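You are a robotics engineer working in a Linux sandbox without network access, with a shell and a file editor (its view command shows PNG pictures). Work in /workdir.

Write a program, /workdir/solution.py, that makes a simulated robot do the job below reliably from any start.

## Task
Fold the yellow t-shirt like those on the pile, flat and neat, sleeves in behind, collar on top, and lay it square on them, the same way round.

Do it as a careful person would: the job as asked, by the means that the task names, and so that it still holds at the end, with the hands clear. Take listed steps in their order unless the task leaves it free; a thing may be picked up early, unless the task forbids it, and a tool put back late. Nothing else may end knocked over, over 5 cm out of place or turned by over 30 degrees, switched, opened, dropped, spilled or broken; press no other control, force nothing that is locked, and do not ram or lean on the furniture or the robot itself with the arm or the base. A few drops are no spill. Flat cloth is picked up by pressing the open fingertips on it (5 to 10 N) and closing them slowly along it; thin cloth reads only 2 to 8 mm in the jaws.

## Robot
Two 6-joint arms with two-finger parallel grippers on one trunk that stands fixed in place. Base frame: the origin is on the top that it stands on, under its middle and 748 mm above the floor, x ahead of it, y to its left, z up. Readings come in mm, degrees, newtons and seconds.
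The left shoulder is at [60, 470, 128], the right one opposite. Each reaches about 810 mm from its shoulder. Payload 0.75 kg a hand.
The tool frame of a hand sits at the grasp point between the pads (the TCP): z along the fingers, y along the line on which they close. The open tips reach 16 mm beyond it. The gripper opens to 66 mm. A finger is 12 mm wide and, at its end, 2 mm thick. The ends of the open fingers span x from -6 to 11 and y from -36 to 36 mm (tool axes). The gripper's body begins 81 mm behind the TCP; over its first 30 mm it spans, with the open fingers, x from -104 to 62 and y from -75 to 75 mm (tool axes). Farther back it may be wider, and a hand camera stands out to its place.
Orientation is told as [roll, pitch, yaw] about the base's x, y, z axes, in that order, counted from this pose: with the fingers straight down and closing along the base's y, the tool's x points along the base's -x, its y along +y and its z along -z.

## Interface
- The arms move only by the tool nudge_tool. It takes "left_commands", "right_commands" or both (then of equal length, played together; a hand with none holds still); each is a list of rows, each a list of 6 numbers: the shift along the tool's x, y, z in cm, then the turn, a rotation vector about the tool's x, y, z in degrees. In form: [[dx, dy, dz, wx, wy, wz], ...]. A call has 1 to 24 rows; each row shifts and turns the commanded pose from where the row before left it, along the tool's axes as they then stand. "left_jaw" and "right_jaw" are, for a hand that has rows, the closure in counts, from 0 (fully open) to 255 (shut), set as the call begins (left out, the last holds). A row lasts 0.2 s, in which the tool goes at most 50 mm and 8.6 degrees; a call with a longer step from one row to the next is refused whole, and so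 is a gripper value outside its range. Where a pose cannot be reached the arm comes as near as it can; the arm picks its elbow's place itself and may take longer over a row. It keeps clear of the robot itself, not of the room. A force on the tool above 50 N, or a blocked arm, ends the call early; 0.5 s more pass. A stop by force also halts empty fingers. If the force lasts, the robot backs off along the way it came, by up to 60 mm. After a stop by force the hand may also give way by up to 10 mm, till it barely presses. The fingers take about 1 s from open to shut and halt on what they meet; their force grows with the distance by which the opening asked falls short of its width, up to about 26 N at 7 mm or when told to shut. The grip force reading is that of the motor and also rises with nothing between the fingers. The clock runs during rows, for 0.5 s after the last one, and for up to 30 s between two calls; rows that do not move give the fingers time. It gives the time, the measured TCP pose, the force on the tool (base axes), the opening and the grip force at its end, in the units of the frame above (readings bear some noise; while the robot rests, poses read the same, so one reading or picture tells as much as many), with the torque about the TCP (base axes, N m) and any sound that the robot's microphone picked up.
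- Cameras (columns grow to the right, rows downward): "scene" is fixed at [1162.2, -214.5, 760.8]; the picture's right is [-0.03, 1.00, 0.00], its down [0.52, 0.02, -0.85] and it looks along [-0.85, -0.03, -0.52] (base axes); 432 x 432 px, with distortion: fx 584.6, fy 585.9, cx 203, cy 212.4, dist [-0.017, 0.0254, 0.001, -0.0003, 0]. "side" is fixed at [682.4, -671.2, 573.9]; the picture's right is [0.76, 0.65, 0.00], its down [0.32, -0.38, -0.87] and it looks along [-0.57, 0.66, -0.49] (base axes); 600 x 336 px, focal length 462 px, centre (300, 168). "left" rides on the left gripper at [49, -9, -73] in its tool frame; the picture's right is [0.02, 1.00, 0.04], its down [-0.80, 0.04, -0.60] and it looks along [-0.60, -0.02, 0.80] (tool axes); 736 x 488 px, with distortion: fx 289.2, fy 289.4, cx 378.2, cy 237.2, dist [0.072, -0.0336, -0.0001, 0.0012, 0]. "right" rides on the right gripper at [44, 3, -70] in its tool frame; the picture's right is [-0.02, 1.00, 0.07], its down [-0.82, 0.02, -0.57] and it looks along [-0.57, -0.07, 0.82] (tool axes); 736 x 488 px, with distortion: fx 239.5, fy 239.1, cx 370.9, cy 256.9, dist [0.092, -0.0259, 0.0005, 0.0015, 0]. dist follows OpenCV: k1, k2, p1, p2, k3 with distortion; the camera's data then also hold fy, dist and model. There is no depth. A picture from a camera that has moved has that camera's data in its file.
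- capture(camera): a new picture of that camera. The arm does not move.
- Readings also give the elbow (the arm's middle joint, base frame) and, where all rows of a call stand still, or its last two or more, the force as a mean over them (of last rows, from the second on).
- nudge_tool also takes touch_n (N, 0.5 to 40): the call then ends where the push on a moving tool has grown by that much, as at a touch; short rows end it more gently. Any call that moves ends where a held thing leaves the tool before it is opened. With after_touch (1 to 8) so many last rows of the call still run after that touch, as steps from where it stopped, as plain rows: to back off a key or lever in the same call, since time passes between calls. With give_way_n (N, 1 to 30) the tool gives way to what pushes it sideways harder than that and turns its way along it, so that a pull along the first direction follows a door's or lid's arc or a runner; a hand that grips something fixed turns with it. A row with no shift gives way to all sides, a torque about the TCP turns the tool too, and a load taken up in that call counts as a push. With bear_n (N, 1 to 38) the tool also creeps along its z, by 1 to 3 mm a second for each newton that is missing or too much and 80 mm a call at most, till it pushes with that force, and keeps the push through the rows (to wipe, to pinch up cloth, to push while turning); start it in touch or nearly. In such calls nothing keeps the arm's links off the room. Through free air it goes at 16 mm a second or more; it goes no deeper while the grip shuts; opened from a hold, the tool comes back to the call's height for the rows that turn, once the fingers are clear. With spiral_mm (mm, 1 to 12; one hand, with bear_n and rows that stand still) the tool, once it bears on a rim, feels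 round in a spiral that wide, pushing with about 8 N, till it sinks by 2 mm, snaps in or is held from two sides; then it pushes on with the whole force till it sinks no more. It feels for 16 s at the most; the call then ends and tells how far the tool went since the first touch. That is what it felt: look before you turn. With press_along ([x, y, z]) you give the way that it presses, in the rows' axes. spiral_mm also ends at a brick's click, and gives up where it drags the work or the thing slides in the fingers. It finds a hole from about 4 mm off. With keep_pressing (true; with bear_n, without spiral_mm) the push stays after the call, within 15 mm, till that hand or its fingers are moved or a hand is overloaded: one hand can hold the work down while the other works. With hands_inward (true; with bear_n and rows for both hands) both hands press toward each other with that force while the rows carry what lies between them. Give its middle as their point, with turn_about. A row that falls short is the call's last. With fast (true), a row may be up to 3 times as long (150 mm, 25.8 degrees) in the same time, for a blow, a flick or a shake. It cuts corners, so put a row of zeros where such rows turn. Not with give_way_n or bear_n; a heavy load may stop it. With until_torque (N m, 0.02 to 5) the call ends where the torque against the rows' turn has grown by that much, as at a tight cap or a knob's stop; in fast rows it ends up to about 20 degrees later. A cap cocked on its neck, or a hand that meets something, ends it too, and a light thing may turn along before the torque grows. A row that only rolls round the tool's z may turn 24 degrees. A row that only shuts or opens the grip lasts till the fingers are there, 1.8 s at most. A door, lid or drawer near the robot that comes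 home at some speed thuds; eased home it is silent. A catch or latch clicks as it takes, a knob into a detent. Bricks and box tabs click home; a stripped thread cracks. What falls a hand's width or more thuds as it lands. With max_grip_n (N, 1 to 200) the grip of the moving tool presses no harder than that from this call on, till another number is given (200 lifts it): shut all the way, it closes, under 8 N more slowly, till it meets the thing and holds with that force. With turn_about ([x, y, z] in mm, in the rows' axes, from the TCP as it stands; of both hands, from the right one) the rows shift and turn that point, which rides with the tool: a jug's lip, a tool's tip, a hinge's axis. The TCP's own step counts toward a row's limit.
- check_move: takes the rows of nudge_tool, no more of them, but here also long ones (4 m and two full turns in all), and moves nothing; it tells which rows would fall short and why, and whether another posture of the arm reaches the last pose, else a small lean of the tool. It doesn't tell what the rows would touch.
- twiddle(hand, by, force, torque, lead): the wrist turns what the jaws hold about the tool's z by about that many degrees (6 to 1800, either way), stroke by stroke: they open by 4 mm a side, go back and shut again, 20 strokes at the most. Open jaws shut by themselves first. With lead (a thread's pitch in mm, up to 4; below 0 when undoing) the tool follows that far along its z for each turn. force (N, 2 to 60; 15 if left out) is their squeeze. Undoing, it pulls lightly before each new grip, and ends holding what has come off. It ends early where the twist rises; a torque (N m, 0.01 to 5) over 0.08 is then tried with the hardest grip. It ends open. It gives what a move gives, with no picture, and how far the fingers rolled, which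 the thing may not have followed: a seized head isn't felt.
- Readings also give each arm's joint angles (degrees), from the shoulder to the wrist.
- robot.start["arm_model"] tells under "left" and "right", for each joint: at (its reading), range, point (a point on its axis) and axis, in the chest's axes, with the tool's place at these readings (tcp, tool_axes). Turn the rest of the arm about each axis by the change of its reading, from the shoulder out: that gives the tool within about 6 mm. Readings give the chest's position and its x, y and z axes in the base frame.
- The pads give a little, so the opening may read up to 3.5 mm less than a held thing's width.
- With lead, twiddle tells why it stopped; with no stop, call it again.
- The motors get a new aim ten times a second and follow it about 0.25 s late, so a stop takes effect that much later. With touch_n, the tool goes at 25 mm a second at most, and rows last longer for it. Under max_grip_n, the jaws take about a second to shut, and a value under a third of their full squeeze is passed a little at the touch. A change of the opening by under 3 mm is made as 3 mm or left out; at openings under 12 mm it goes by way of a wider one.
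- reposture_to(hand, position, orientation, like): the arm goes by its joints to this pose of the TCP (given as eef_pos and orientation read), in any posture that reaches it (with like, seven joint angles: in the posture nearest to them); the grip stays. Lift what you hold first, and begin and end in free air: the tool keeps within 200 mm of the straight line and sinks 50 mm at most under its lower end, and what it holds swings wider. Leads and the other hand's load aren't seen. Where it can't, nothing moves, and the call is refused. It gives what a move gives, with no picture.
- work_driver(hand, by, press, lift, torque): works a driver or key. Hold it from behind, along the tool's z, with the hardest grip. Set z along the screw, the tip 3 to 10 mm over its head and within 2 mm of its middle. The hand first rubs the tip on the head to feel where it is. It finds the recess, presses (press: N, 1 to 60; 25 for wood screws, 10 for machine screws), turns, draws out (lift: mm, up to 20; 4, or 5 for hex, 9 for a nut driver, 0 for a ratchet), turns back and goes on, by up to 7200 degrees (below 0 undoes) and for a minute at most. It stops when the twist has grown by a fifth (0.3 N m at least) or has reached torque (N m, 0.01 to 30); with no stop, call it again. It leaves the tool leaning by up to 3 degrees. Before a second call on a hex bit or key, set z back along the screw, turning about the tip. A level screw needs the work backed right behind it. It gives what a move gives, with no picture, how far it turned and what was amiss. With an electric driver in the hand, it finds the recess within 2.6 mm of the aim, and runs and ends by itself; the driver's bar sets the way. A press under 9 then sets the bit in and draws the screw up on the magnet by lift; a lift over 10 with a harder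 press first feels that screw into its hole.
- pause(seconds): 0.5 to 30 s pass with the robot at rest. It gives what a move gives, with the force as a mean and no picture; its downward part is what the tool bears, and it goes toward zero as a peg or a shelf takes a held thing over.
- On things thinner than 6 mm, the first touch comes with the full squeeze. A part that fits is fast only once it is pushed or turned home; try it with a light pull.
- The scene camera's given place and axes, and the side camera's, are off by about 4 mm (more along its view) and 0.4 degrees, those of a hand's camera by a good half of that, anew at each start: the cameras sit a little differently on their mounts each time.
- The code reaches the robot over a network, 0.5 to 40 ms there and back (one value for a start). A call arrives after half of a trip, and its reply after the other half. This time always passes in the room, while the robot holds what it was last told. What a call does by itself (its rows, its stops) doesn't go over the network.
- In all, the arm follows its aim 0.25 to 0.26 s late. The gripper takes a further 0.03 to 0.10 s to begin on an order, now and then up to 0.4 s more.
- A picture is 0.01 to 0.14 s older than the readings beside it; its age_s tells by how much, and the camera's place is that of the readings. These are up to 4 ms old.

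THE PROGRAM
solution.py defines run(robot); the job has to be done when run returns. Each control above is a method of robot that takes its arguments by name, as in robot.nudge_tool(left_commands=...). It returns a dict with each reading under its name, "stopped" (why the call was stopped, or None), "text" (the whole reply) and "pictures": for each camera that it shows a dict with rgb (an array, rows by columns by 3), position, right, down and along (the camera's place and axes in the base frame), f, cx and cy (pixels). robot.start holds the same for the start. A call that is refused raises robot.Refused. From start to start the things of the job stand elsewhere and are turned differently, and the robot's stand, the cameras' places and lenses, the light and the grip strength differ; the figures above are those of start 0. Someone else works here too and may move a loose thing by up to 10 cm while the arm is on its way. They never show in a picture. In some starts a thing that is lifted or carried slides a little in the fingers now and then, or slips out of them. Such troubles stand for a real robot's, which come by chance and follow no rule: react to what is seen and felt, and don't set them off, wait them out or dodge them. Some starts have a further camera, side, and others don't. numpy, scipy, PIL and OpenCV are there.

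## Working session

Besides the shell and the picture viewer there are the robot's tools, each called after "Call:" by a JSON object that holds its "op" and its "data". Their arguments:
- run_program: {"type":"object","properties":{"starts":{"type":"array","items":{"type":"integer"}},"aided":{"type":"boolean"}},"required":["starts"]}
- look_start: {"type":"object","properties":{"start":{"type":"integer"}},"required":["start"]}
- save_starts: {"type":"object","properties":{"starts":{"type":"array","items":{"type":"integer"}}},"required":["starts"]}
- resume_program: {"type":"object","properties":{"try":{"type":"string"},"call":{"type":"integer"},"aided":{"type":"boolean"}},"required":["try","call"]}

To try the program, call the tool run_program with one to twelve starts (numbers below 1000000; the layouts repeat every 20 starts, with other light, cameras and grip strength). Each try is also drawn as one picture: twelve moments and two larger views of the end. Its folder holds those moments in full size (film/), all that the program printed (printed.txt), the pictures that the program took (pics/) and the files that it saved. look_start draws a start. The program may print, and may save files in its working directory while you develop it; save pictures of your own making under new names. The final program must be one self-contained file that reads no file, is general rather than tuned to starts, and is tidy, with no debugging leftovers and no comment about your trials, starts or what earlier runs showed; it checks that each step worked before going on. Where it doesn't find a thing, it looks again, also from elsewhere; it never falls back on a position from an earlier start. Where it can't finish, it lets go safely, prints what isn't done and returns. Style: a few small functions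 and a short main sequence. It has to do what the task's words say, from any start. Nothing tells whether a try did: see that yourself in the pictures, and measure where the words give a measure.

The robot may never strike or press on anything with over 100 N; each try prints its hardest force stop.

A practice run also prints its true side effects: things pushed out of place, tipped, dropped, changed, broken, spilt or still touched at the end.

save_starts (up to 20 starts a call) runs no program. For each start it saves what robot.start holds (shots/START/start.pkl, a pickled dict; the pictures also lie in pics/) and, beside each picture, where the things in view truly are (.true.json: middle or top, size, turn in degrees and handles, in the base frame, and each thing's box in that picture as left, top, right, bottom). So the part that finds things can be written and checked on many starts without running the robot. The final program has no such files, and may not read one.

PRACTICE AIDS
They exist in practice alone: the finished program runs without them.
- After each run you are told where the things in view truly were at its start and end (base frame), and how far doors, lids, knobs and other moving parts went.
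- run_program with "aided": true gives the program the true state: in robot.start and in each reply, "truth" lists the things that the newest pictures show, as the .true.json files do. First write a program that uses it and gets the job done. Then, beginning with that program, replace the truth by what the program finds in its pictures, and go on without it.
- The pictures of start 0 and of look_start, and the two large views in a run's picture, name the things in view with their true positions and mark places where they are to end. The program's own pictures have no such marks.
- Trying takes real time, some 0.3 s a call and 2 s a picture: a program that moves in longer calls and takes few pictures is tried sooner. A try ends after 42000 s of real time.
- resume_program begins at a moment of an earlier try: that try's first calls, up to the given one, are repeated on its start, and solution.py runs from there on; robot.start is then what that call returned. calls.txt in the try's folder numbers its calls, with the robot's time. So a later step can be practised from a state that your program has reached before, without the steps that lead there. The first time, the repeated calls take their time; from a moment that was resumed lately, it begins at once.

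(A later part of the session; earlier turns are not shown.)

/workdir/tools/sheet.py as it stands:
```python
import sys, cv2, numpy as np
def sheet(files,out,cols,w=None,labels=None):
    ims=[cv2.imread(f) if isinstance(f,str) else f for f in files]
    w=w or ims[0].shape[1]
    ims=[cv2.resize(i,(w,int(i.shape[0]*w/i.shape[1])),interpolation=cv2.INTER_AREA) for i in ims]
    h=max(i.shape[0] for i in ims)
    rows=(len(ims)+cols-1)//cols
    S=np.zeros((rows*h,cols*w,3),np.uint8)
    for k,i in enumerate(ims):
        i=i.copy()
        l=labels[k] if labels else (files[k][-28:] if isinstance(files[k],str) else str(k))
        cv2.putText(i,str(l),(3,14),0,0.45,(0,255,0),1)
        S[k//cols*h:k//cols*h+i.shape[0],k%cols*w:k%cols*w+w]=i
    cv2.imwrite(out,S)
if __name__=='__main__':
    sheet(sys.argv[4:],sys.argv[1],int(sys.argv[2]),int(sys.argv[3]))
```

Call:
{"op": "run_program", "data": {"starts": [1400,1401,1403,1404,1405,1406,1409,1411,1412,1415,1417,1419]}}

```text
start 1400: the program ran to its end; ended at 278 s after 114 calls; force stops 0; side effects: none; picture: runs/056_start1400/film.png
truly, at the start (base frame, mm): yellow t-shirt middle [254.0, -188.0, -5.0], its own corners (two of the hem, then the upper outer ends) [[56.0, -33.0, -7.0], [45.0, -334.0, -6.0], [375.0, -382.0, -7.0], [368.0, 31.0, -6.0]], the middle of its top edge [427.0, -204.0, -4.0], 99% lying open; folded yellow t-shirt middle [339.0, 184.0, 42.0], turned 88.0 degrees; folded yellow t-shirt middle [338.0, 179.0, 22.0], turned 89.0 degrees; folded yellow t-shirt middle [343.0, 185.0, 1.0], turned 86.0 degrees
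truly, at the end (base frame, mm): yellow t-shirt middle [338.0, 190.0, 65.0], its own corners (two of the hem, then the upper outer ends) [[276.0, 173.0, 55.0], [259.0, 221.0, 62.0], [265.0, 184.0, 66.0], [294.0, 211.0, 60.0]], the middle of its top edge [241.0, 206.0, 55.0], 28% lying open; folded yellow t-shirt middle [339.0, 184.0, 42.0], turned 88.0 degrees; folded yellow t-shirt middle [338.0, 179.0, 22.0], turned 89.0 degrees; folded yellow t-shirt middle [343.0, 185.0, 1.0], turned 86.0 degrees

start 1401: the program ran to its end; ended at 305 s after 126 calls; force stops 0; side effects: none; picture: runs/056_start1401/film.png
truly, at the start (base frame, mm): yellow t-shirt middle [353.0, -143.0, -6.0], its own corners (two of the hem, then the upper outer ends) [[99.0, -159.0, -7.0], [292.0, -390.0, -6.0], [578.0, -255.0, -5.0], [282.0, 98.0, -5.0]], the middle of its top edge [491.0, -27.0, -7.0], 100% lying open; folded yellow t-shirt middle [168.0, 196.0, 42.0], turned 132.0 degrees; folded yellow t-shirt middle [171.0, 190.0, 22.0], turned 133.0 degrees; folded yellow t-shirt middle [170.0, 200.0, 1.0], turned 131.0 degrees
truly, at the end (base frame, mm): yellow t-shirt middle [177.0, 204.0, 67.0], its own corners (two of the hem, then the upper outer ends) [[147.0, 100.0, 54.0], [107.0, 183.0, 60.0], [172.0, 148.0, 76.0], [118.0, 183.0, 63.0]], the middle of its top edge [96.0, 144.0, 54.0], 29% lying open; folded yellow t-shirt middle [171.0, 199.0, 42.0], turned 133.0 degrees; folded yellow t-shirt middle [175.0, 192.0, 22.0], turned 134.0 degrees; folded yellow t-shirt middle [174.0, 202.0, 1.0], turned 132.0 degrees

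start 1403: the program ran to its end; ended at 299 s after 120 calls; force stops 0; side effects: none; picture: runs/056_start1403/film.png
truly, at the start (base frame, mm): yellow t-shirt middle [398.0, -200.0, -2.0], its own corners (two of the hem, then the upper outer ends) [[205.0, -37.0, -3.0], [185.0, -337.0, -3.0], [486.0, -435.0, -2.0], [508.0, 21.0, 7.0]], the middle of its top edge [575.0, -209.0, -3.0], 100% lying open; folded yellow t-shirt middle [408.0, 197.0, 46.0], turned 96.0 degrees; folded yellow t-shirt middle [408.0, 188.0, 26.0], turned 97.0 degrees; folded yellow t-shirt middle [412.0, 195.0, 5.0], turned 95.0 degrees; price stand middle [94.0, 330.0, 51.0], turned 21.0 degrees
truly, at the end (base frame, mm): yellow t-shirt middle [409.0, 202.0, 68.0], its own corners (two of the hem, then the upper outer ends) [[338.0, 119.0, 59.0], [340.0, 223.0, 65.0], [360.0, 154.0, 73.0], [380.0, 226.0, 72.0]], the middle of its top edge [310.0, 194.0, 57.0], 29% lying open; folded yellow t-shirt middle [408.0, 197.0, 46.0], turned 96.0 degrees; folded yellow t-shirt middle [408.0, 188.0, 26.0], turned 97.0 degrees; price stand middle [94.0, 330.0, 51.0], turned 21.0 degrees; folded yellow t-shirt middle [412.0, 195.0, 5.0], turned 95.0 degrees

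start 1404: the program ran to its end; ended at 290 s after 122 calls; force stops 0; side effects: none; picture: runs/056_start1404/film.png
truly, at the start (base frame, mm): yellow t-shirt middle [292.0, -186.0, -2.0], its own corners (two of the hem, then the upper outer ends) [[78.0, -48.0, -3.0], [96.0, -348.0, -2.0], [407.0, -410.0, -1.0], [379.0, 50.0, -1.0]], the middle of its top edge [472.0, -175.0, -3.0], 100% lying open; folded yellow t-shirt middle [223.0, 193.0, 46.0], turned 81.0 degrees; folded yellow t-shirt middle [223.0, 188.0, 26.0], turned 82.0 degrees; folded yellow t-shirt middle [230.0, 194.0, 6.0], turned 79.0 degrees
truly, at the end (base frame, mm): yellow t-shirt middle [229.0, 187.0, 72.0], its own corners (two of the hem, then the upper outer ends) [[143.0, 172.0, 67.0], [152.0, 215.0, 65.0], [193.0, 146.0, 75.0], [197.0, 234.0, 76.0]], the middle of its top edge [133.0, 202.0, 59.0], 26% lying open; folded yellow t-shirt middle [223.0, 193.0, 46.0], turned 81.0 degrees; folded yellow t-shirt middle [223.0, 188.0, 26.0], turned 82.0 degrees; folded yellow t-shirt middle [230.0, 194.0, 6.0], turned 79.0 degrees

start 1405: the program ran to its end; ended at 275 s after 113 calls; force stops 0; side effects: none; picture: runs/056_start1405/film.png
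truly, at the start (base frame, mm): yellow t-shirt middle [420.0, -193.0, -3.0], its own corners (two of the hem, then the upper outer ends) [[228.0, -34.0, -4.0], [209.0, -333.0, -4.0], [435.0, -291.0, 16.0], [540.0, 23.0, -4.0]], the middle of its top edge [599.0, -213.0, -4.0], 98% lying open; folded yellow t-shirt middle [498.0, 201.0, 45.0], turned 91.0 degrees; folded yellow t-shirt middle [497.0, 193.0, 24.0], turned 92.0 degrees; folded yellow t-shirt middle [502.0, 200.0, 4.0], turned 89.0 degrees; price stand middle [112.0, 328.0, 50.0], turned 26.0 degrees
truly, at the end (base frame, mm): yellow t-shirt middle [516.0, 208.0, 69.0], its own corners (two of the hem, then the upper outer ends) [[431.0, 180.0, 59.0], [427.0, 241.0, 59.0], [475.0, 164.0, 77.0], [476.0, 247.0, 66.0]], the middle of its top edge [420.0, 200.0, 57.0], 26% lying open; price stand middle [112.0, 328.0, 50.0], turned 26.0 degrees; folded yellow t-shirt middle [501.0, 200.0, 45.0], turned 91.0 degrees; folded yellow t-shirt middle [499.0, 192.0, 24.0], turned 92.0 degrees; folded yellow t-shirt middle [505.0, 199.0, 4.0], turned 89.0 degrees

start 1406: the program ran to its end; ended at 290 s after 120 calls; force stops 0; side effects: none; picture: runs/056_start1406/film.png
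truly, at the start (base frame, mm): yellow t-shirt middle [303.0, -195.0, -1.0], its own corners (two of the hem, then the upper outer ends) [[90.0, -56.0, -1.0], [106.0, -356.0, -1.0], [416.0, -420.0, 0.0], [391.0, 40.0, 0.0]], the middle of its top edge [483.0, -185.0, -1.0], 100% lying open; folded yellow t-shirt middle [245.0, 168.0, 48.0], turned 73.0 degrees; folded yellow t-shirt middle [246.0, 164.0, 27.0], turned 74.0 degrees; folded yellow t-shirt middle [253.0, 168.0, 7.0], turned 71.0 degrees
truly, at the end (base frame, mm): yellow t-shirt middle [254.0, 174.0, 72.0], its own corners (two of the hem, then the upper outer ends) [[177.0, 159.0, 66.0], [195.0, 231.0, 62.0], [181.0, 170.0, 63.0], [234.0, 196.0, 63.0]], the middle of its top edge [157.0, 195.0, 60.0], 28% lying open; folded yellow t-shirt middle [239.0, 175.0, 48.0], turned 72.0 degrees; folded yellow t-shirt middle [242.0, 169.0, 27.0], turned 73.0 degrees; folded yellow t-shirt middle [250.0, 173.0, 7.0], turned 70.0 degrees

start 1409: the program ran to its end; ended at 291 s after 122 calls; force stops 0; side effects: none; picture: runs/056_start1409/film.png
truly, at the start (base frame, mm): yellow t-shirt middle [267.0, -215.0, -6.0], its own corners (two of the hem, then the upper outer ends) [[81.0, -43.0, -6.0], [47.0, -342.0, -5.0], [342.0, -456.0, -5.0], [394.0, 2.0, -5.0]], the middle of its top edge [447.0, -236.0, -6.0], 100% lying open; folded yellow t-shirt middle [347.0, 152.0, 43.0], turned 84.0 degrees; folded yellow t-shirt middle [345.0, 146.0, 22.0], turned 86.0 degrees; folded yellow t-shirt middle [351.0, 153.0, 2.0], turned 83.0 degrees
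truly, at the end (base frame, mm): yellow t-shirt middle [349.0, 154.0, 67.0], its own corners (two of the hem, then the upper outer ends) [[260.0, 121.0, 59.0], [276.0, 177.0, 64.0], [293.0, 130.0, 68.0], [322.0, 172.0, 67.0]], the middle of its top edge [256.0, 160.0, 55.0], 26% lying open; folded yellow t-shirt middle [347.0, 152.0, 43.0], turned 84.0 degrees; folded yellow t-shirt middle [345.0, 146.0, 22.0], turned 86.0 degrees; folded yellow t-shirt middle [351.0, 153.0, 2.0], turned 83.0 degrees

start 1411: the program ran to its end; ended at 283 s after 115 calls; force stops 0; side effects: none; picture: runs/056_start1411/film.png
truly, at the start (base frame, mm): yellow t-shirt middle [269.0, -163.0, 1.0], its own corners (two of the hem, then the upper outer ends) [[57.0, -32.0, 0.0], [79.0, -332.0, 0.0], [334.0, -273.0, 31.0], [358.0, 67.0, 0.0]], the middle of its top edge [450.0, -158.0, 0.0], 97% lying open; folded yellow t-shirt middle [298.0, 231.0, 49.0], turned 82.0 degrees; folded yellow t-shirt middle [298.0, 226.0, 28.0], turned 83.0 degrees; folded yellow t-shirt middle [305.0, 232.0, 8.0], turned 80.0 degrees
truly, at the end (base frame, mm): yellow t-shirt middle [298.0, 229.0, 72.0], its own corners (two of the hem, then the upper outer ends) [[222.0, 238.0, 61.0], [230.0, 264.0, 66.0], [239.0, 193.0, 81.0], [260.0, 270.0, 77.0]], the middle of its top edge [209.0, 245.0, 60.0], 26% lying open; folded yellow t-shirt middle [298.0, 231.0, 49.0], turned 82.0 degrees; folded yellow t-shirt middle [298.0, 226.0, 28.0], turned 83.0 degrees; folded yellow t-shirt middle [305.0, 232.0, 8.0], turned 80.0 degrees

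start 1412: the program ran to its end; ended at 279 s after 113 calls; force stops 0; side effects: none; picture: runs/056_start1412/film.png
truly, at the start (base frame, mm): yellow t-shirt middle [408.0, -163.0, -6.0], its own corners (two of the hem, then the upper outer ends) [[188.0, -36.0, -8.0], [222.0, -335.0, -7.0], [525.0, -357.0, -3.0], [484.0, 76.0, -7.0]], the middle of its top edge [587.0, -145.0, -8.0], 100% lying open; folded yellow t-shirt middle [376.0, 230.0, 41.0], turned 102.0 degrees; folded yellow t-shirt middle [376.0, 222.0, 21.0], turned 103.0 degrees; folded yellow t-shirt middle [380.0, 229.0, 1.0], turned 101.0 degrees
truly, at the end (base frame, mm): yellow t-shirt middle [378.0, 230.0, 65.0], its own corners (two of the hem, then the upper outer ends) [[317.0, 174.0, 53.0], [283.0, 293.0, 51.0], [350.0, 183.0, 68.0], [333.0, 239.0, 63.0]], the middle of its top edge [284.0, 211.0, 53.0], 26% lying open; folded yellow t-shirt middle [381.0, 228.0, 41.0], turned 103.0 degrees; folded yellow t-shirt middle [382.0, 220.0, 21.0], turned 104.0 degrees; folded yellow t-shirt middle [386.0, 227.0, 1.0], turned 102.0 degrees

start 1415: the program ran to its end; ended at 285 s after 119 calls; force stops 0; side effects: none; picture: runs/056_start1415/film.png
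truly, at the start (base frame, mm): yellow t-shirt middle [334.0, -138.0, -6.0], its own corners (two of the hem, then the upper outer ends) [[92.0, -151.0, -8.0], [278.0, -386.0, -7.0], [356.0, -171.0, 6.0], [285.0, 101.0, -7.0]], the middle of its top edge [487.0, -35.0, -8.0], 92% lying open; folded yellow t-shirt middle [140.0, 198.0, 41.0], turned 131.0 degrees; folded yellow t-shirt middle [145.0, 192.0, 21.0], turned 133.0 degrees; folded yellow t-shirt middle [143.0, 201.0, 1.0], turned 130.0 degrees
truly, at the end (base frame, mm): yellow t-shirt middle [144.0, 202.0, 67.0], its own corners (two of the hem, then the upper outer ends) [[95.0, 137.0, 62.0], [61.0, 187.0, 58.0], [138.0, 165.0, 70.0], [79.0, 200.0, 73.0]], the middle of its top edge [67.0, 140.0, 53.0], 26% lying open; folded yellow t-shirt middle [140.0, 198.0, 41.0], turned 131.0 degrees; folded yellow t-shirt middle [145.0, 192.0, 21.0], turned 133.0 degrees; folded yellow t-shirt middle [143.0, 201.0, 1.0], turned 130.0 degrees

start 1417: the program ran to its end; ended at 293 s after 119 calls; force stops 0; side effects: none; picture: runs/056_start1417/film.png
truly, at the start (base frame, mm): yellow t-shirt middle [290.0, -190.0, -2.0], its own corners (two of the hem, then the upper outer ends) [[80.0, -48.0, -3.0], [92.0, -349.0, -2.0], [401.0, -416.0, -2.0], [382.0, 44.0, -2.0]], the middle of its top edge [470.0, -183.0, -3.0], 100% lying open; folded yellow t-shirt middle [212.0, 150.0, 46.0], turned 119.0 degrees; folded yellow t-shirt middle [215.0, 146.0, 25.0], turned 120.0 degrees; folded yellow t-shirt middle [217.0, 152.0, 5.0], turned 117.0 degrees
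truly, at the end (base frame, mm): yellow t-shirt middle [214.0, 150.0, 69.0], its own corners (two of the hem, then the upper outer ends) [[172.0, 58.0, 58.0], [143.0, 117.0, 66.0], [188.0, 95.0, 74.0], [151.0, 144.0, 71.0]], the middle of its top edge [127.0, 107.0, 57.0], 28% lying open; folded yellow t-shirt middle [214.0, 151.0, 46.0], turned 120.0 degrees; folded yellow t-shirt middle [217.0, 148.0, 25.0], turned 121.0 degrees; folded yellow t-shirt middle [218.0, 154.0, 5.0], turned 118.0 degrees

start 1419: the program ran to its end; ended at 287 s after 117 calls; force stops 0; side effects: none; picture: runs/056_start1419/film.png
truly, at the start (base frame, mm): yellow t-shirt middle [439.0, -103.0, 2.0], its own corners (two of the hem, then the upper outer ends) [[241.0, 56.0, 1.0], [232.0, -245.0, 1.0], [520.0, -334.0, 3.0], [552.0, 122.0, 2.0]], the middle of its top edge [617.0, -113.0, 1.0], 100% lying open; folded yellow t-shirt middle [427.0, 272.0, 50.0], turned 81.0 degrees; folded yellow t-shirt middle [425.0, 267.0, 30.0], turned 82.0 degrees; folded yellow t-shirt middle [432.0, 273.0, 9.0], turned 80.0 degrees
truly, at the end (base frame, mm): yellow t-shirt middle [440.0, 268.0, 73.0], its own corners (two of the hem, then the upper outer ends) [[356.0, 244.0, 62.0], [376.0, 312.0, 66.0], [392.0, 247.0, 77.0], [416.0, 326.0, 70.0]], the middle of its top edge [336.0, 275.0, 62.0], 28% lying open; price stand middle [197.0, 441.0, 55.0], turned 92.0 degrees; folded yellow t-shirt middle [427.0, 272.0, 50.0], turned 81.0 degrees; folded yellow t-shirt middle [425.0, 267.0, 30.0], turned 82.0 degrees; folded yellow t-shirt middle [432.0, 273.0, 9.0], turned 80.0 degrees
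```

```bash
cd /workdir && cmp solution.py /tmp/solution_056.py && echo same; python3 tools/final.py 056
```

```text
same
1400 size 187 x 204 vs pile +18 x +16 edges c +16 f +0 l +2 r +16 widths [186.  176.5 152. ] fill 0.85 
1401 size 189 x 201 vs pile +18 x +14 edges c +2 f +12 l +11 r +6 widths [187.  170.5 123.5] fill 0.81 
1403 size 195 x 205 vs pile +18 x +14 edges c +15 f +0 l +9 r +9 widths [189.  182.5 161. ] fill 0.83 
1404 size 173 x 205 vs pile +2 x +16 edges c +13 f +3 l +8 r -6 widths [149.5 170.5 136.5] fill 0.84 
1405 size 169 x 206 vs pile +2 x +16 edges c +0 f +16 l -4 r +6 widths [163.  161.5 127.5] fill 0.84 
1406 size 189 x 200 vs pile +16 x +11 edges c +11 f +0 l -1 r +17 widths [184.  177.5 162. ] fill 0.84 
1409 size 173 x 201 vs pile +3 x +12 edges c +13 f -1 l +2 r +0 widths [170. 169. 146.] fill 0.85 
1411 size 171 x 185 vs pile +2 x -1 edges c +6 f -7 l -1 r +3 widths [133.5 159.5 149.5] fill 0.82 
1412 size 180 x 195 vs pile +8 x +7 edges c +7 f +0 l +5 r +3 widths [171. 172. 153.] fill 0.85 
1415 size 169 x 197 vs pile +1 x +10 edges c +8 f +2 l +2 r +0 widths [162.5 162.5 139.5] fill 0.86 
1417 size 183 x 202 vs pile +12 x +14 edges c +10 f +4 l +12 r +0 widths [126.5 172.5 148. ] fill 0.79 
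1419 size 175 x 213 vs pile +4 x +24 edges c +12 f +12 l +7 r -3 widths [165. 167. 149.] fill 0.85 
```

View /workdir/view/b.png

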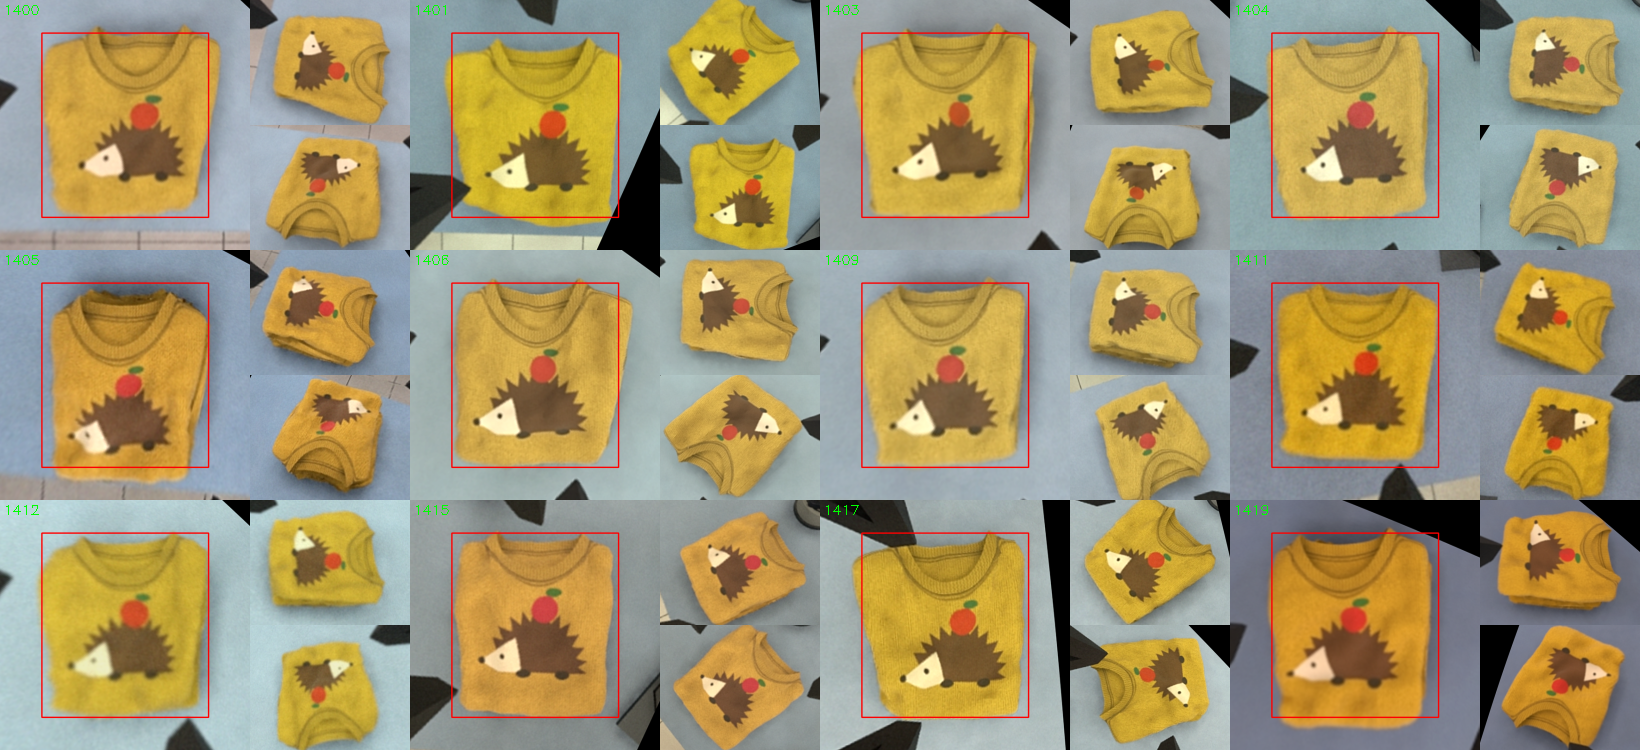

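Call:
{"op": "run_program", "data": {"starts": [1422,1428,1430,1433,1434,1436,1438,1441,1445,1446,1457,1459]}}

```text
start 1422: the program ran to its end; ended at 294 s after 120 calls; force stops 0; side effects: none; picture: runs/057_start1422/film.png
truly, at the start (base frame, mm): yellow t-shirt middle [296.0, -193.0, -6.0], its own corners (two of the hem, then the upper outer ends) [[84.0, -54.0, -8.0], [106.0, -355.0, -7.0], [421.0, -405.0, -8.0], [403.0, 23.0, -8.0]], the middle of its top edge [429.0, -216.0, -8.0], 96% lying open; folded yellow t-shirt middle [211.0, 198.0, 41.0], turned 96.0 degrees; folded yellow t-shirt middle [211.0, 192.0, 20.0], turned 97.0 degrees; folded yellow t-shirt middle [215.0, 200.0, 0.0], turned 95.0 degrees
truly, at the end (base frame, mm): yellow t-shirt middle [208.0, 192.0, 66.0], its own corners (two of the hem, then the upper outer ends) [[142.0, 157.0, 60.0], [122.0, 215.0, 54.0], [187.0, 158.0, 80.0], [135.0, 203.0, 66.0]], the middle of its top edge [119.0, 198.0, 55.0], 26% lying open; folded yellow t-shirt middle [211.0, 198.0, 41.0], turned 96.0 degrees; folded yellow t-shirt middle [211.0, 192.0, 20.0], turned 97.0 degrees; folded yellow t-shirt middle [215.0, 200.0, 0.0], turned 94.0 degrees

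start 1428: the program ran to its end; ended at 322 s after 135 calls; force stops 0; side effects: none; picture: runs/057_start1428/film.png
truly, at the start (base frame, mm): yellow t-shirt middle [348.0, -135.0, -5.0], its own corners (two of the hem, then the upper outer ends) [[98.0, -148.0, -6.0], [291.0, -372.0, -6.0], [576.0, -231.0, -6.0], [280.0, -76.0, 6.0]], the middle of its top edge [480.0, -8.0, -6.0], 94% lying open; folded yellow t-shirt middle [154.0, 187.0, 43.0], turned 118.0 degrees; folded yellow t-shirt middle [156.0, 183.0, 22.0], turned 119.0 degrees; folded yellow t-shirt middle [159.0, 192.0, 2.0], turned 117.0 degrees
truly, at the end (base frame, mm): yellow t-shirt middle [160.0, 192.0, 66.0], its own corners (two of the hem, then the upper outer ends) [[109.0, 135.0, 57.0], [86.0, 154.0, 60.0], [128.0, 146.0, 76.0], [113.0, 199.0, 65.0]], the middle of its top edge [66.0, 164.0, 59.0], 27% lying open; folded yellow t-shirt middle [154.0, 187.0, 43.0], turned 118.0 degrees; folded yellow t-shirt middle [156.0, 184.0, 22.0], turned 119.0 degrees; folded yellow t-shirt middle [159.0, 192.0, 2.0], turned 117.0 degrees

start 1430: the program ran to its end; ended at 300 s after 124 calls; force stops 0; side effects: none; picture: runs/057_start1430/film.png
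truly, at the start (base frame, mm): yellow t-shirt middle [246.0, -187.0, -5.0], its own corners (two of the hem, then the upper outer ends) [[123.0, -175.0, 16.0], [41.0, -335.0, -5.0], [348.0, -411.0, -7.0], [339.0, 48.0, -6.0]], the middle of its top edge [424.0, -180.0, -7.0], 97% lying open; folded yellow t-shirt middle [263.0, 188.0, 42.0], turned 58.0 degrees; folded yellow t-shirt middle [265.0, 183.0, 22.0], turned 59.0 degrees; folded yellow t-shirt middle [273.0, 183.0, 1.0], turned 56.0 degrees
truly, at the end (base frame, mm): yellow t-shirt middle [263.0, 191.0, 66.0], its own corners (two of the hem, then the upper outer ends) [[191.0, 229.0, 61.0], [205.0, 242.0, 58.0], [183.0, 167.0, 67.0], [241.0, 257.0, 73.0]], the middle of its top edge [181.0, 240.0, 54.0], 25% lying open; folded yellow t-shirt middle [263.0, 188.0, 42.0], turned 58.0 degrees; folded yellow t-shirt middle [265.0, 183.0, 22.0], turned 59.0 degrees; folded yellow t-shirt middle [273.0, 183.0, 1.0], turned 56.0 degrees

start 1433: the program ran to its end; ended at 284 s after 114 calls; force stops 0; side effects: none; picture: runs/057_start1433/film.png
truly, at the start (base frame, mm): yellow t-shirt middle [338.0, -126.0, -6.0], its own corners (two of the hem, then the upper outer ends) [[83.0, -143.0, -6.0], [271.0, -233.0, 1.0], [558.0, -250.0, -7.0], [272.0, 111.0, -6.0]], the middle of its top edge [477.0, -20.0, -7.0], 96% lying open; folded yellow t-shirt middle [100.0, 198.0, 42.0], turned 108.0 degrees; folded yellow t-shirt middle [103.0, 195.0, 21.0], turned 109.0 degrees; folded yellow t-shirt middle [106.0, 203.0, 1.0], turned 107.0 degrees
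truly, at the end (base frame, mm): yellow t-shirt middle [102.0, 207.0, 64.0], its own corners (two of the hem, then the upper outer ends) [[30.0, 148.0, 54.0], [15.0, 239.0, 66.0], [58.0, 166.0, 66.0], [41.0, 221.0, 61.0]], the middle of its top edge [17.0, 181.0, 58.0], 27% lying open; folded yellow t-shirt middle [100.0, 198.0, 42.0], turned 108.0 degrees; folded yellow t-shirt middle [103.0, 195.0, 21.0], turned 109.0 degrees; folded yellow t-shirt middle [106.0, 203.0, 1.0], turned 107.0 degrees

start 1434: the program ran to its end; ended at 283 s after 116 calls; force stops 0; side effects: none; picture: runs/057_start1434/film.png
truly, at the start (base frame, mm): yellow t-shirt middle [292.0, -193.0, -1.0], its own corners (two of the hem, then the upper outer ends) [[83.0, -48.0, -1.0], [91.0, -349.0, 0.0], [400.0, -420.0, 0.0], [387.0, 40.0, 0.0]], the middle of its top edge [472.0, -188.0, -1.0], 100% lying open; folded yellow t-shirt middle [355.0, 187.0, 48.0], turned 90.0 degrees; folded yellow t-shirt middle [353.0, 182.0, 27.0], turned 92.0 degrees; folded yellow t-shirt middle [359.0, 189.0, 7.0], turned 89.0 degrees
truly, at the end (base frame, mm): yellow t-shirt middle [353.0, 188.0, 73.0], its own corners (two of the hem, then the upper outer ends) [[262.0, 168.0, 67.0], [268.0, 197.0, 65.0], [324.0, 149.0, 77.0], [326.0, 248.0, 74.0]], the middle of its top edge [257.0, 183.0, 68.0], 26% lying open; folded yellow t-shirt middle [355.0, 187.0, 48.0], turned 90.0 degrees; folded yellow t-shirt middle [353.0, 182.0, 27.0], turned 92.0 degrees; folded yellow t-shirt middle [359.0, 189.0, 7.0], turned 89.0 degrees

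start 1436: the program ran to its end; ended at 277 s after 112 calls; force stops 0; side effects: none; picture: runs/057_start1436/film.png
truly, at the start (base frame, mm): yellow t-shirt middle [295.0, -188.0, -3.0], its own corners (two of the hem, then the upper outer ends) [[77.0, -56.0, -3.0], [104.0, -356.0, -2.0], [416.0, -409.0, -2.0], [375.0, 50.0, -2.0]], the middle of its top edge [474.0, -172.0, -3.0], 100% lying open; folded yellow t-shirt middle [182.0, 197.0, 46.0], turned 120.0 degrees; folded yellow t-shirt middle [185.0, 192.0, 25.0], turned 121.0 degrees; folded yellow t-shirt middle [187.0, 198.0, 5.0], turned 119.0 degrees
truly, at the end (base frame, mm): yellow t-shirt middle [188.0, 203.0, 68.0], its own corners (two of the hem, then the upper outer ends) [[130.0, 142.0, 63.0], [109.0, 194.0, 69.0], [157.0, 151.0, 76.0], [135.0, 203.0, 67.0]], the middle of its top edge [103.0, 150.0, 58.0], 28% lying open; folded yellow t-shirt middle [182.0, 197.0, 46.0], turned 120.0 degrees; folded yellow t-shirt middle [185.0, 192.0, 25.0], turned 121.0 degrees; folded yellow t-shirt middle [187.0, 198.0, 5.0], turned 119.0 degrees

start 1438: the program ran to its end; ended at 486 s after 216 calls; force stops 0; side effects: none; picture: runs/057_start1438/film.png
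truly, at the start (base frame, mm): yellow t-shirt middle [342.0, -121.0, -7.0], its own corners (two of the hem, then the upper outer ends) [[90.0, -127.0, -8.0], [281.0, -360.0, -8.0], [567.0, -223.0, -8.0], [298.0, -45.0, 7.0]], the middle of its top edge [474.0, 2.0, -8.0], 96% lying open; folded yellow t-shirt middle [162.0, 217.0, 41.0], turned 132.0 degrees; folded yellow t-shirt middle [166.0, 212.0, 21.0], turned 133.0 degrees; folded yellow t-shirt middle [165.0, 221.0, 0.0], turned 131.0 degrees
truly, at the end (base frame, mm): yellow t-shirt middle [162.0, 218.0, 69.0], its own corners (two of the hem, then the upper outer ends) [[125.0, 143.0, 57.0], [114.0, 176.0, 73.0], [150.0, 145.0, 78.0], [127.0, 216.0, 63.0]], the middle of its top edge [87.0, 173.0, 55.0], 23% lying open; folded yellow t-shirt middle [163.0, 217.0, 41.0], turned 132.0 degrees; folded yellow t-shirt middle [166.0, 211.0, 21.0], turned 133.0 degrees; folded yellow t-shirt middle [165.0, 221.0, 0.0], turned 131.0 degrees
Setback: an arm could not follow its path
Setback: the shirt does not lie spread out on the table
Setback: the shirt does not lie spread out on the table
Setback: the shirt does not lie spread out on the table
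Setback: the shirt does not lie spread out on the table
Setback: the shirt does not lie spread out on the table
Setback: the shirt does not lie spread out on the table
Not done: the shirt is not folded onto the pile

start 1441: the program ran to its end; ended at 313 s after 126 calls; force stops 0; side effects: none; picture: runs/057_start1441/film.png
truly, at the start (base frame, mm): yellow t-shirt middle [352.0, -143.0, -6.0], its own corners (two of the hem, then the upper outer ends) [[99.0, -159.0, -7.0], [292.0, -390.0, -6.0], [578.0, -255.0, -5.0], [282.0, 98.0, -5.0]], the middle of its top edge [491.0, -27.0, -7.0], 100% lying open; folded yellow t-shirt middle [168.0, 196.0, 42.0], turned 132.0 degrees; folded yellow t-shirt middle [171.0, 190.0, 22.0], turned 133.0 degrees; folded yellow t-shirt middle [170.0, 200.0, 1.0], turned 131.0 degrees
truly, at the end (base frame, mm): yellow t-shirt middle [167.0, 200.0, 65.0], its own corners (two of the hem, then the upper outer ends) [[136.0, 118.0, 57.0], [77.0, 184.0, 58.0], [140.0, 143.0, 63.0], [115.0, 162.0, 65.0]], the middle of its top edge [91.0, 148.0, 54.0], 27% lying open; folded yellow t-shirt middle [168.0, 196.0, 42.0], turned 132.0 degrees; folded yellow t-shirt middle [171.0, 190.0, 22.0], turned 133.0 degrees; folded yellow t-shirt middle [170.0, 200.0, 1.0], turned 131.0 degrees

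start 1445: the program ran to its end; ended at 265 s after 106 calls; force stops 0; side effects: none; picture: runs/057_start1445/film.png
truly, at the start (base frame, mm): yellow t-shirt middle [419.0, -193.0, -3.0], its own corners (two of the hem, then the upper outer ends) [[228.0, -34.0, -4.0], [209.0, -333.0, -4.0], [435.0, -291.0, 16.0], [540.0, 23.0, -4.0]], the middle of its top edge [599.0, -213.0, -4.0], 98% lying open; folded yellow t-shirt middle [498.0, 200.0, 45.0], turned 91.0 degrees; folded yellow t-shirt middle [497.0, 192.0, 24.0], turned 92.0 degrees; folded yellow t-shirt middle [502.0, 200.0, 4.0], turned 89.0 degrees; price stand middle [112.0, 328.0, 50.0], turned 26.0 degrees
truly, at the end (base frame, mm): yellow t-shirt middle [512.0, 203.0, 66.0], its own corners (two of the hem, then the upper outer ends) [[438.0, 107.0, 57.0], [430.0, 244.0, 60.0], [455.0, 171.0, 64.0], [472.0, 223.0, 60.0]], the middle of its top edge [415.0, 198.0, 56.0], 28% lying open; price stand middle [112.0, 328.0, 50.0], turned 26.0 degrees; folded yellow t-shirt middle [498.0, 200.0, 45.0], turned 91.0 degrees; folded yellow t-shirt middle [497.0, 192.0, 24.0], turned 92.0 degrees; folded yellow t-shirt middle [502.0, 200.0, 4.0], turned 89.0 degrees

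start 1446: the program ran to its end; ended at 285 s after 115 calls; force stops 0; side effects: none; picture: runs/057_start1446/film.png
truly, at the start (base frame, mm): yellow t-shirt middle [303.0, -195.0, -1.0], its own corners (two of the hem, then the upper outer ends) [[90.0, -56.0, -1.0], [106.0, -356.0, -1.0], [416.0, -420.0, 0.0], [391.0, 40.0, 0.0]], the middle of its top edge [483.0, -185.0, -1.0], 100% lying open; folded yellow t-shirt middle [245.0, 168.0, 48.0], turned 73.0 degrees; folded yellow t-shirt middle [246.0, 164.0, 27.0], turned 74.0 degrees; folded yellow t-shirt middle [253.0, 168.0, 7.0], turned 71.0 degrees
truly, at the end (base frame, mm): yellow t-shirt middle [245.0, 167.0, 73.0], its own corners (two of the hem, then the upper outer ends) [[151.0, 121.0, 59.0], [203.0, 197.0, 61.0], [174.0, 168.0, 71.0], [233.0, 201.0, 74.0]], the middle of its top edge [154.0, 182.0, 61.0], 26% lying open; folded yellow t-shirt middle [247.0, 166.0, 48.0], turned 73.0 degrees; folded yellow t-shirt middle [246.0, 164.0, 27.0], turned 74.0 degrees; folded yellow t-shirt middle [253.0, 168.0, 7.0], turned 71.0 degrees

start 1457: the program ran to its end; ended at 288 s after 116 calls; force stops 0; side effects: none; picture: runs/057_start1457/film.png
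truly, at the start (base frame, mm): yellow t-shirt middle [290.0, -190.0, -2.0], its own corners (two of the hem, then the upper outer ends) [[80.0, -48.0, -3.0], [92.0, -349.0, -2.0], [401.0, -416.0, -2.0], [382.0, 44.0, -2.0]], the middle of its top edge [470.0, -183.0, -3.0], 100% lying open; folded yellow t-shirt middle [212.0, 150.0, 46.0], turned 119.0 degrees; folded yellow t-shirt middle [215.0, 146.0, 25.0], turned 120.0 degrees; folded yellow t-shirt middle [217.0, 152.0, 5.0], turned 117.0 degrees
truly, at the end (base frame, mm): yellow t-shirt middle [209.0, 163.0, 69.0], its own corners (two of the hem, then the upper outer ends) [[165.0, 109.0, 59.0], [132.0, 135.0, 67.0], [171.0, 111.0, 75.0], [157.0, 158.0, 68.0]], the middle of its top edge [122.0, 121.0, 61.0], 29% lying open; folded yellow t-shirt middle [210.0, 161.0, 46.0], turned 120.0 degrees; folded yellow t-shirt middle [214.0, 158.0, 25.0], turned 121.0 degrees; folded yellow t-shirt middle [215.0, 164.0, 5.0], turned 118.0 degrees

start 1459: the program ran to its end; ended at 273 s after 110 calls; force stops 0; side effects: none; picture: runs/057_start1459/film.png
truly, at the start (base frame, mm): yellow t-shirt middle [439.0, -103.0, 2.0], its own corners (two of the hem, then the upper outer ends) [[241.0, 56.0, 1.0], [232.0, -245.0, 1.0], [520.0, -334.0, 3.0], [552.0, 122.0, 2.0]], the middle of its top edge [617.0, -113.0, 1.0], 100% lying open; folded yellow t-shirt middle [427.0, 272.0, 50.0], turned 81.0 degrees; folded yellow t-shirt middle [425.0, 267.0, 30.0], turned 82.0 degrees; folded yellow t-shirt middle [432.0, 272.0, 9.0], turned 80.0 degrees
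truly, at the end (base frame, mm): yellow t-shirt middle [437.0, 267.0, 74.0], its own corners (two of the hem, then the upper outer ends) [[366.0, 251.0, 62.0], [387.0, 316.0, 67.0], [388.0, 248.0, 80.0], [405.0, 315.0, 70.0]], the middle of its top edge [328.0, 277.0, 62.0], 28% lying open; price stand middle [197.0, 441.0, 55.0], turned 92.0 degrees; folded yellow t-shirt middle [427.0, 272.0, 50.0], turned 81.0 degrees; folded yellow t-shirt middle [425.0, 267.0, 30.0], turned 82.0 degrees; folded yellow t-shirt middle [432.0, 272.0, 9.0], turned 80.0 degrees
```

```bash
cd /workdir && python3 tools/final.py 057; grep -n "" runs/057_start1438/calls.txt | sed -n 95,135p | cut -c1-260
```

```text
1422 size 171 x 190 vs pile +4 x +2 edges c +11 f -9 l +10 r -6 widths [163.5 160.5 152.5] fill 0.84 
1428 size 185 x 200 vs pile +15 x +11 edges c +8 f +3 l +1 r +14 widths [176. 176. 132.] fill 0.80 
1430 size 162 x 199 vs pile -3 x +14 edges c +16 f -1 l +1 r -4 widths [156.5 154.  142. ] fill 0.85 
1433 size 184 x 194 vs pile +15 x +7 edges c +4 f +3 l -4 r +19 widths [175.5 169.  149. ] fill 0.82 
1434 size 173 x 197 vs pile +1 x +11 edges c +16 f -5 l +1 r +0 widths [153.5 169.5 155.5] fill 0.85 
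1436 size 180 x 208 vs pile +9 x +16 edges c +8 f +8 l +4 r +5 widths [155.  170.5 153. ] fill 0.81 
1438 no end views
1441 size 188 x 193 vs pile +17 x +5 edges c +3 f +2 l +3 r +14 widths [185.5 165.5 143.5] fill 0.80 
1445 size 191 x 213 vs pile +24 x +23 edges c +2 f +21 l +12 r +12 widths [178. 176. 146.] fill 0.80 
1446 size 174 x 206 vs pile +2 x +18 edges c +21 f -2 l +6 r -4 widths [150.  169.  156.5] fill 0.83 
1457 size 190 x 204 vs pile +18 x +15 edges c +12 f +3 l -1 r +19 widths [187. 182. 161.] fill 0.83 
1459 size 175 x 221 vs pile +5 x +32 edges c +18 f +14 l +8 r -2 widths [164.5 168.  141.5] fill 0.84 
95:95 221.6 s capture
96:96 227.0 s nudge_tool
97:97 230.0 s nudge_tool
98:98 230.0 s capture
99:99 233.0 s nudge_tool
100:100 233.0 s capture
101:101 237.7 s nudge_tool
102:102 237.7 s capture
103:103 242.6 s nudge_tool
104:104 242.6 s capture
105:105 246.2 s nudge_tool
106:106 246.2 s capture
107:107 250.0 s nudge_tool
108:108 250.0 s capture
109:109 256.8 s nudge_tool
110:110 258.8 s nudge_tool
111:111 258.8 s capture
112:112 258.8 s capture
113:113 261.2 s nudge_tool
114:114 261.9 s nudge_tool
115:115 263.0 s nudge_tool
116:116 265.3 s nudge_tool
117:117 266.9 s nudge_tool
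118:118 267.6 s nudge_tool
119:119 274.7 s nudge_tool
120:120 280.0 s nudge_tool
121:121 283.0 s nudge_tool
122:122 286.3 s nudge_tool
123:123 287.6 s nudge_tool
124:124 288.5 s nudge_tool
125:125 289.3 s nudge_tool
126:126 290.2 s nudge_tool
127:127 290.9 s nudge_tool
128:128 291.6 s nudge_tool
129:129 292.4 s nudge_tool
130:130 293.1 s nudge_tool
131:131 293.8 s nudge_tool
132:132 294.5 s nudge_tool
133:133 299.3 s nudge_tool
134:134 299.3 s capture
135:135 304.8 s nudge_tool
```

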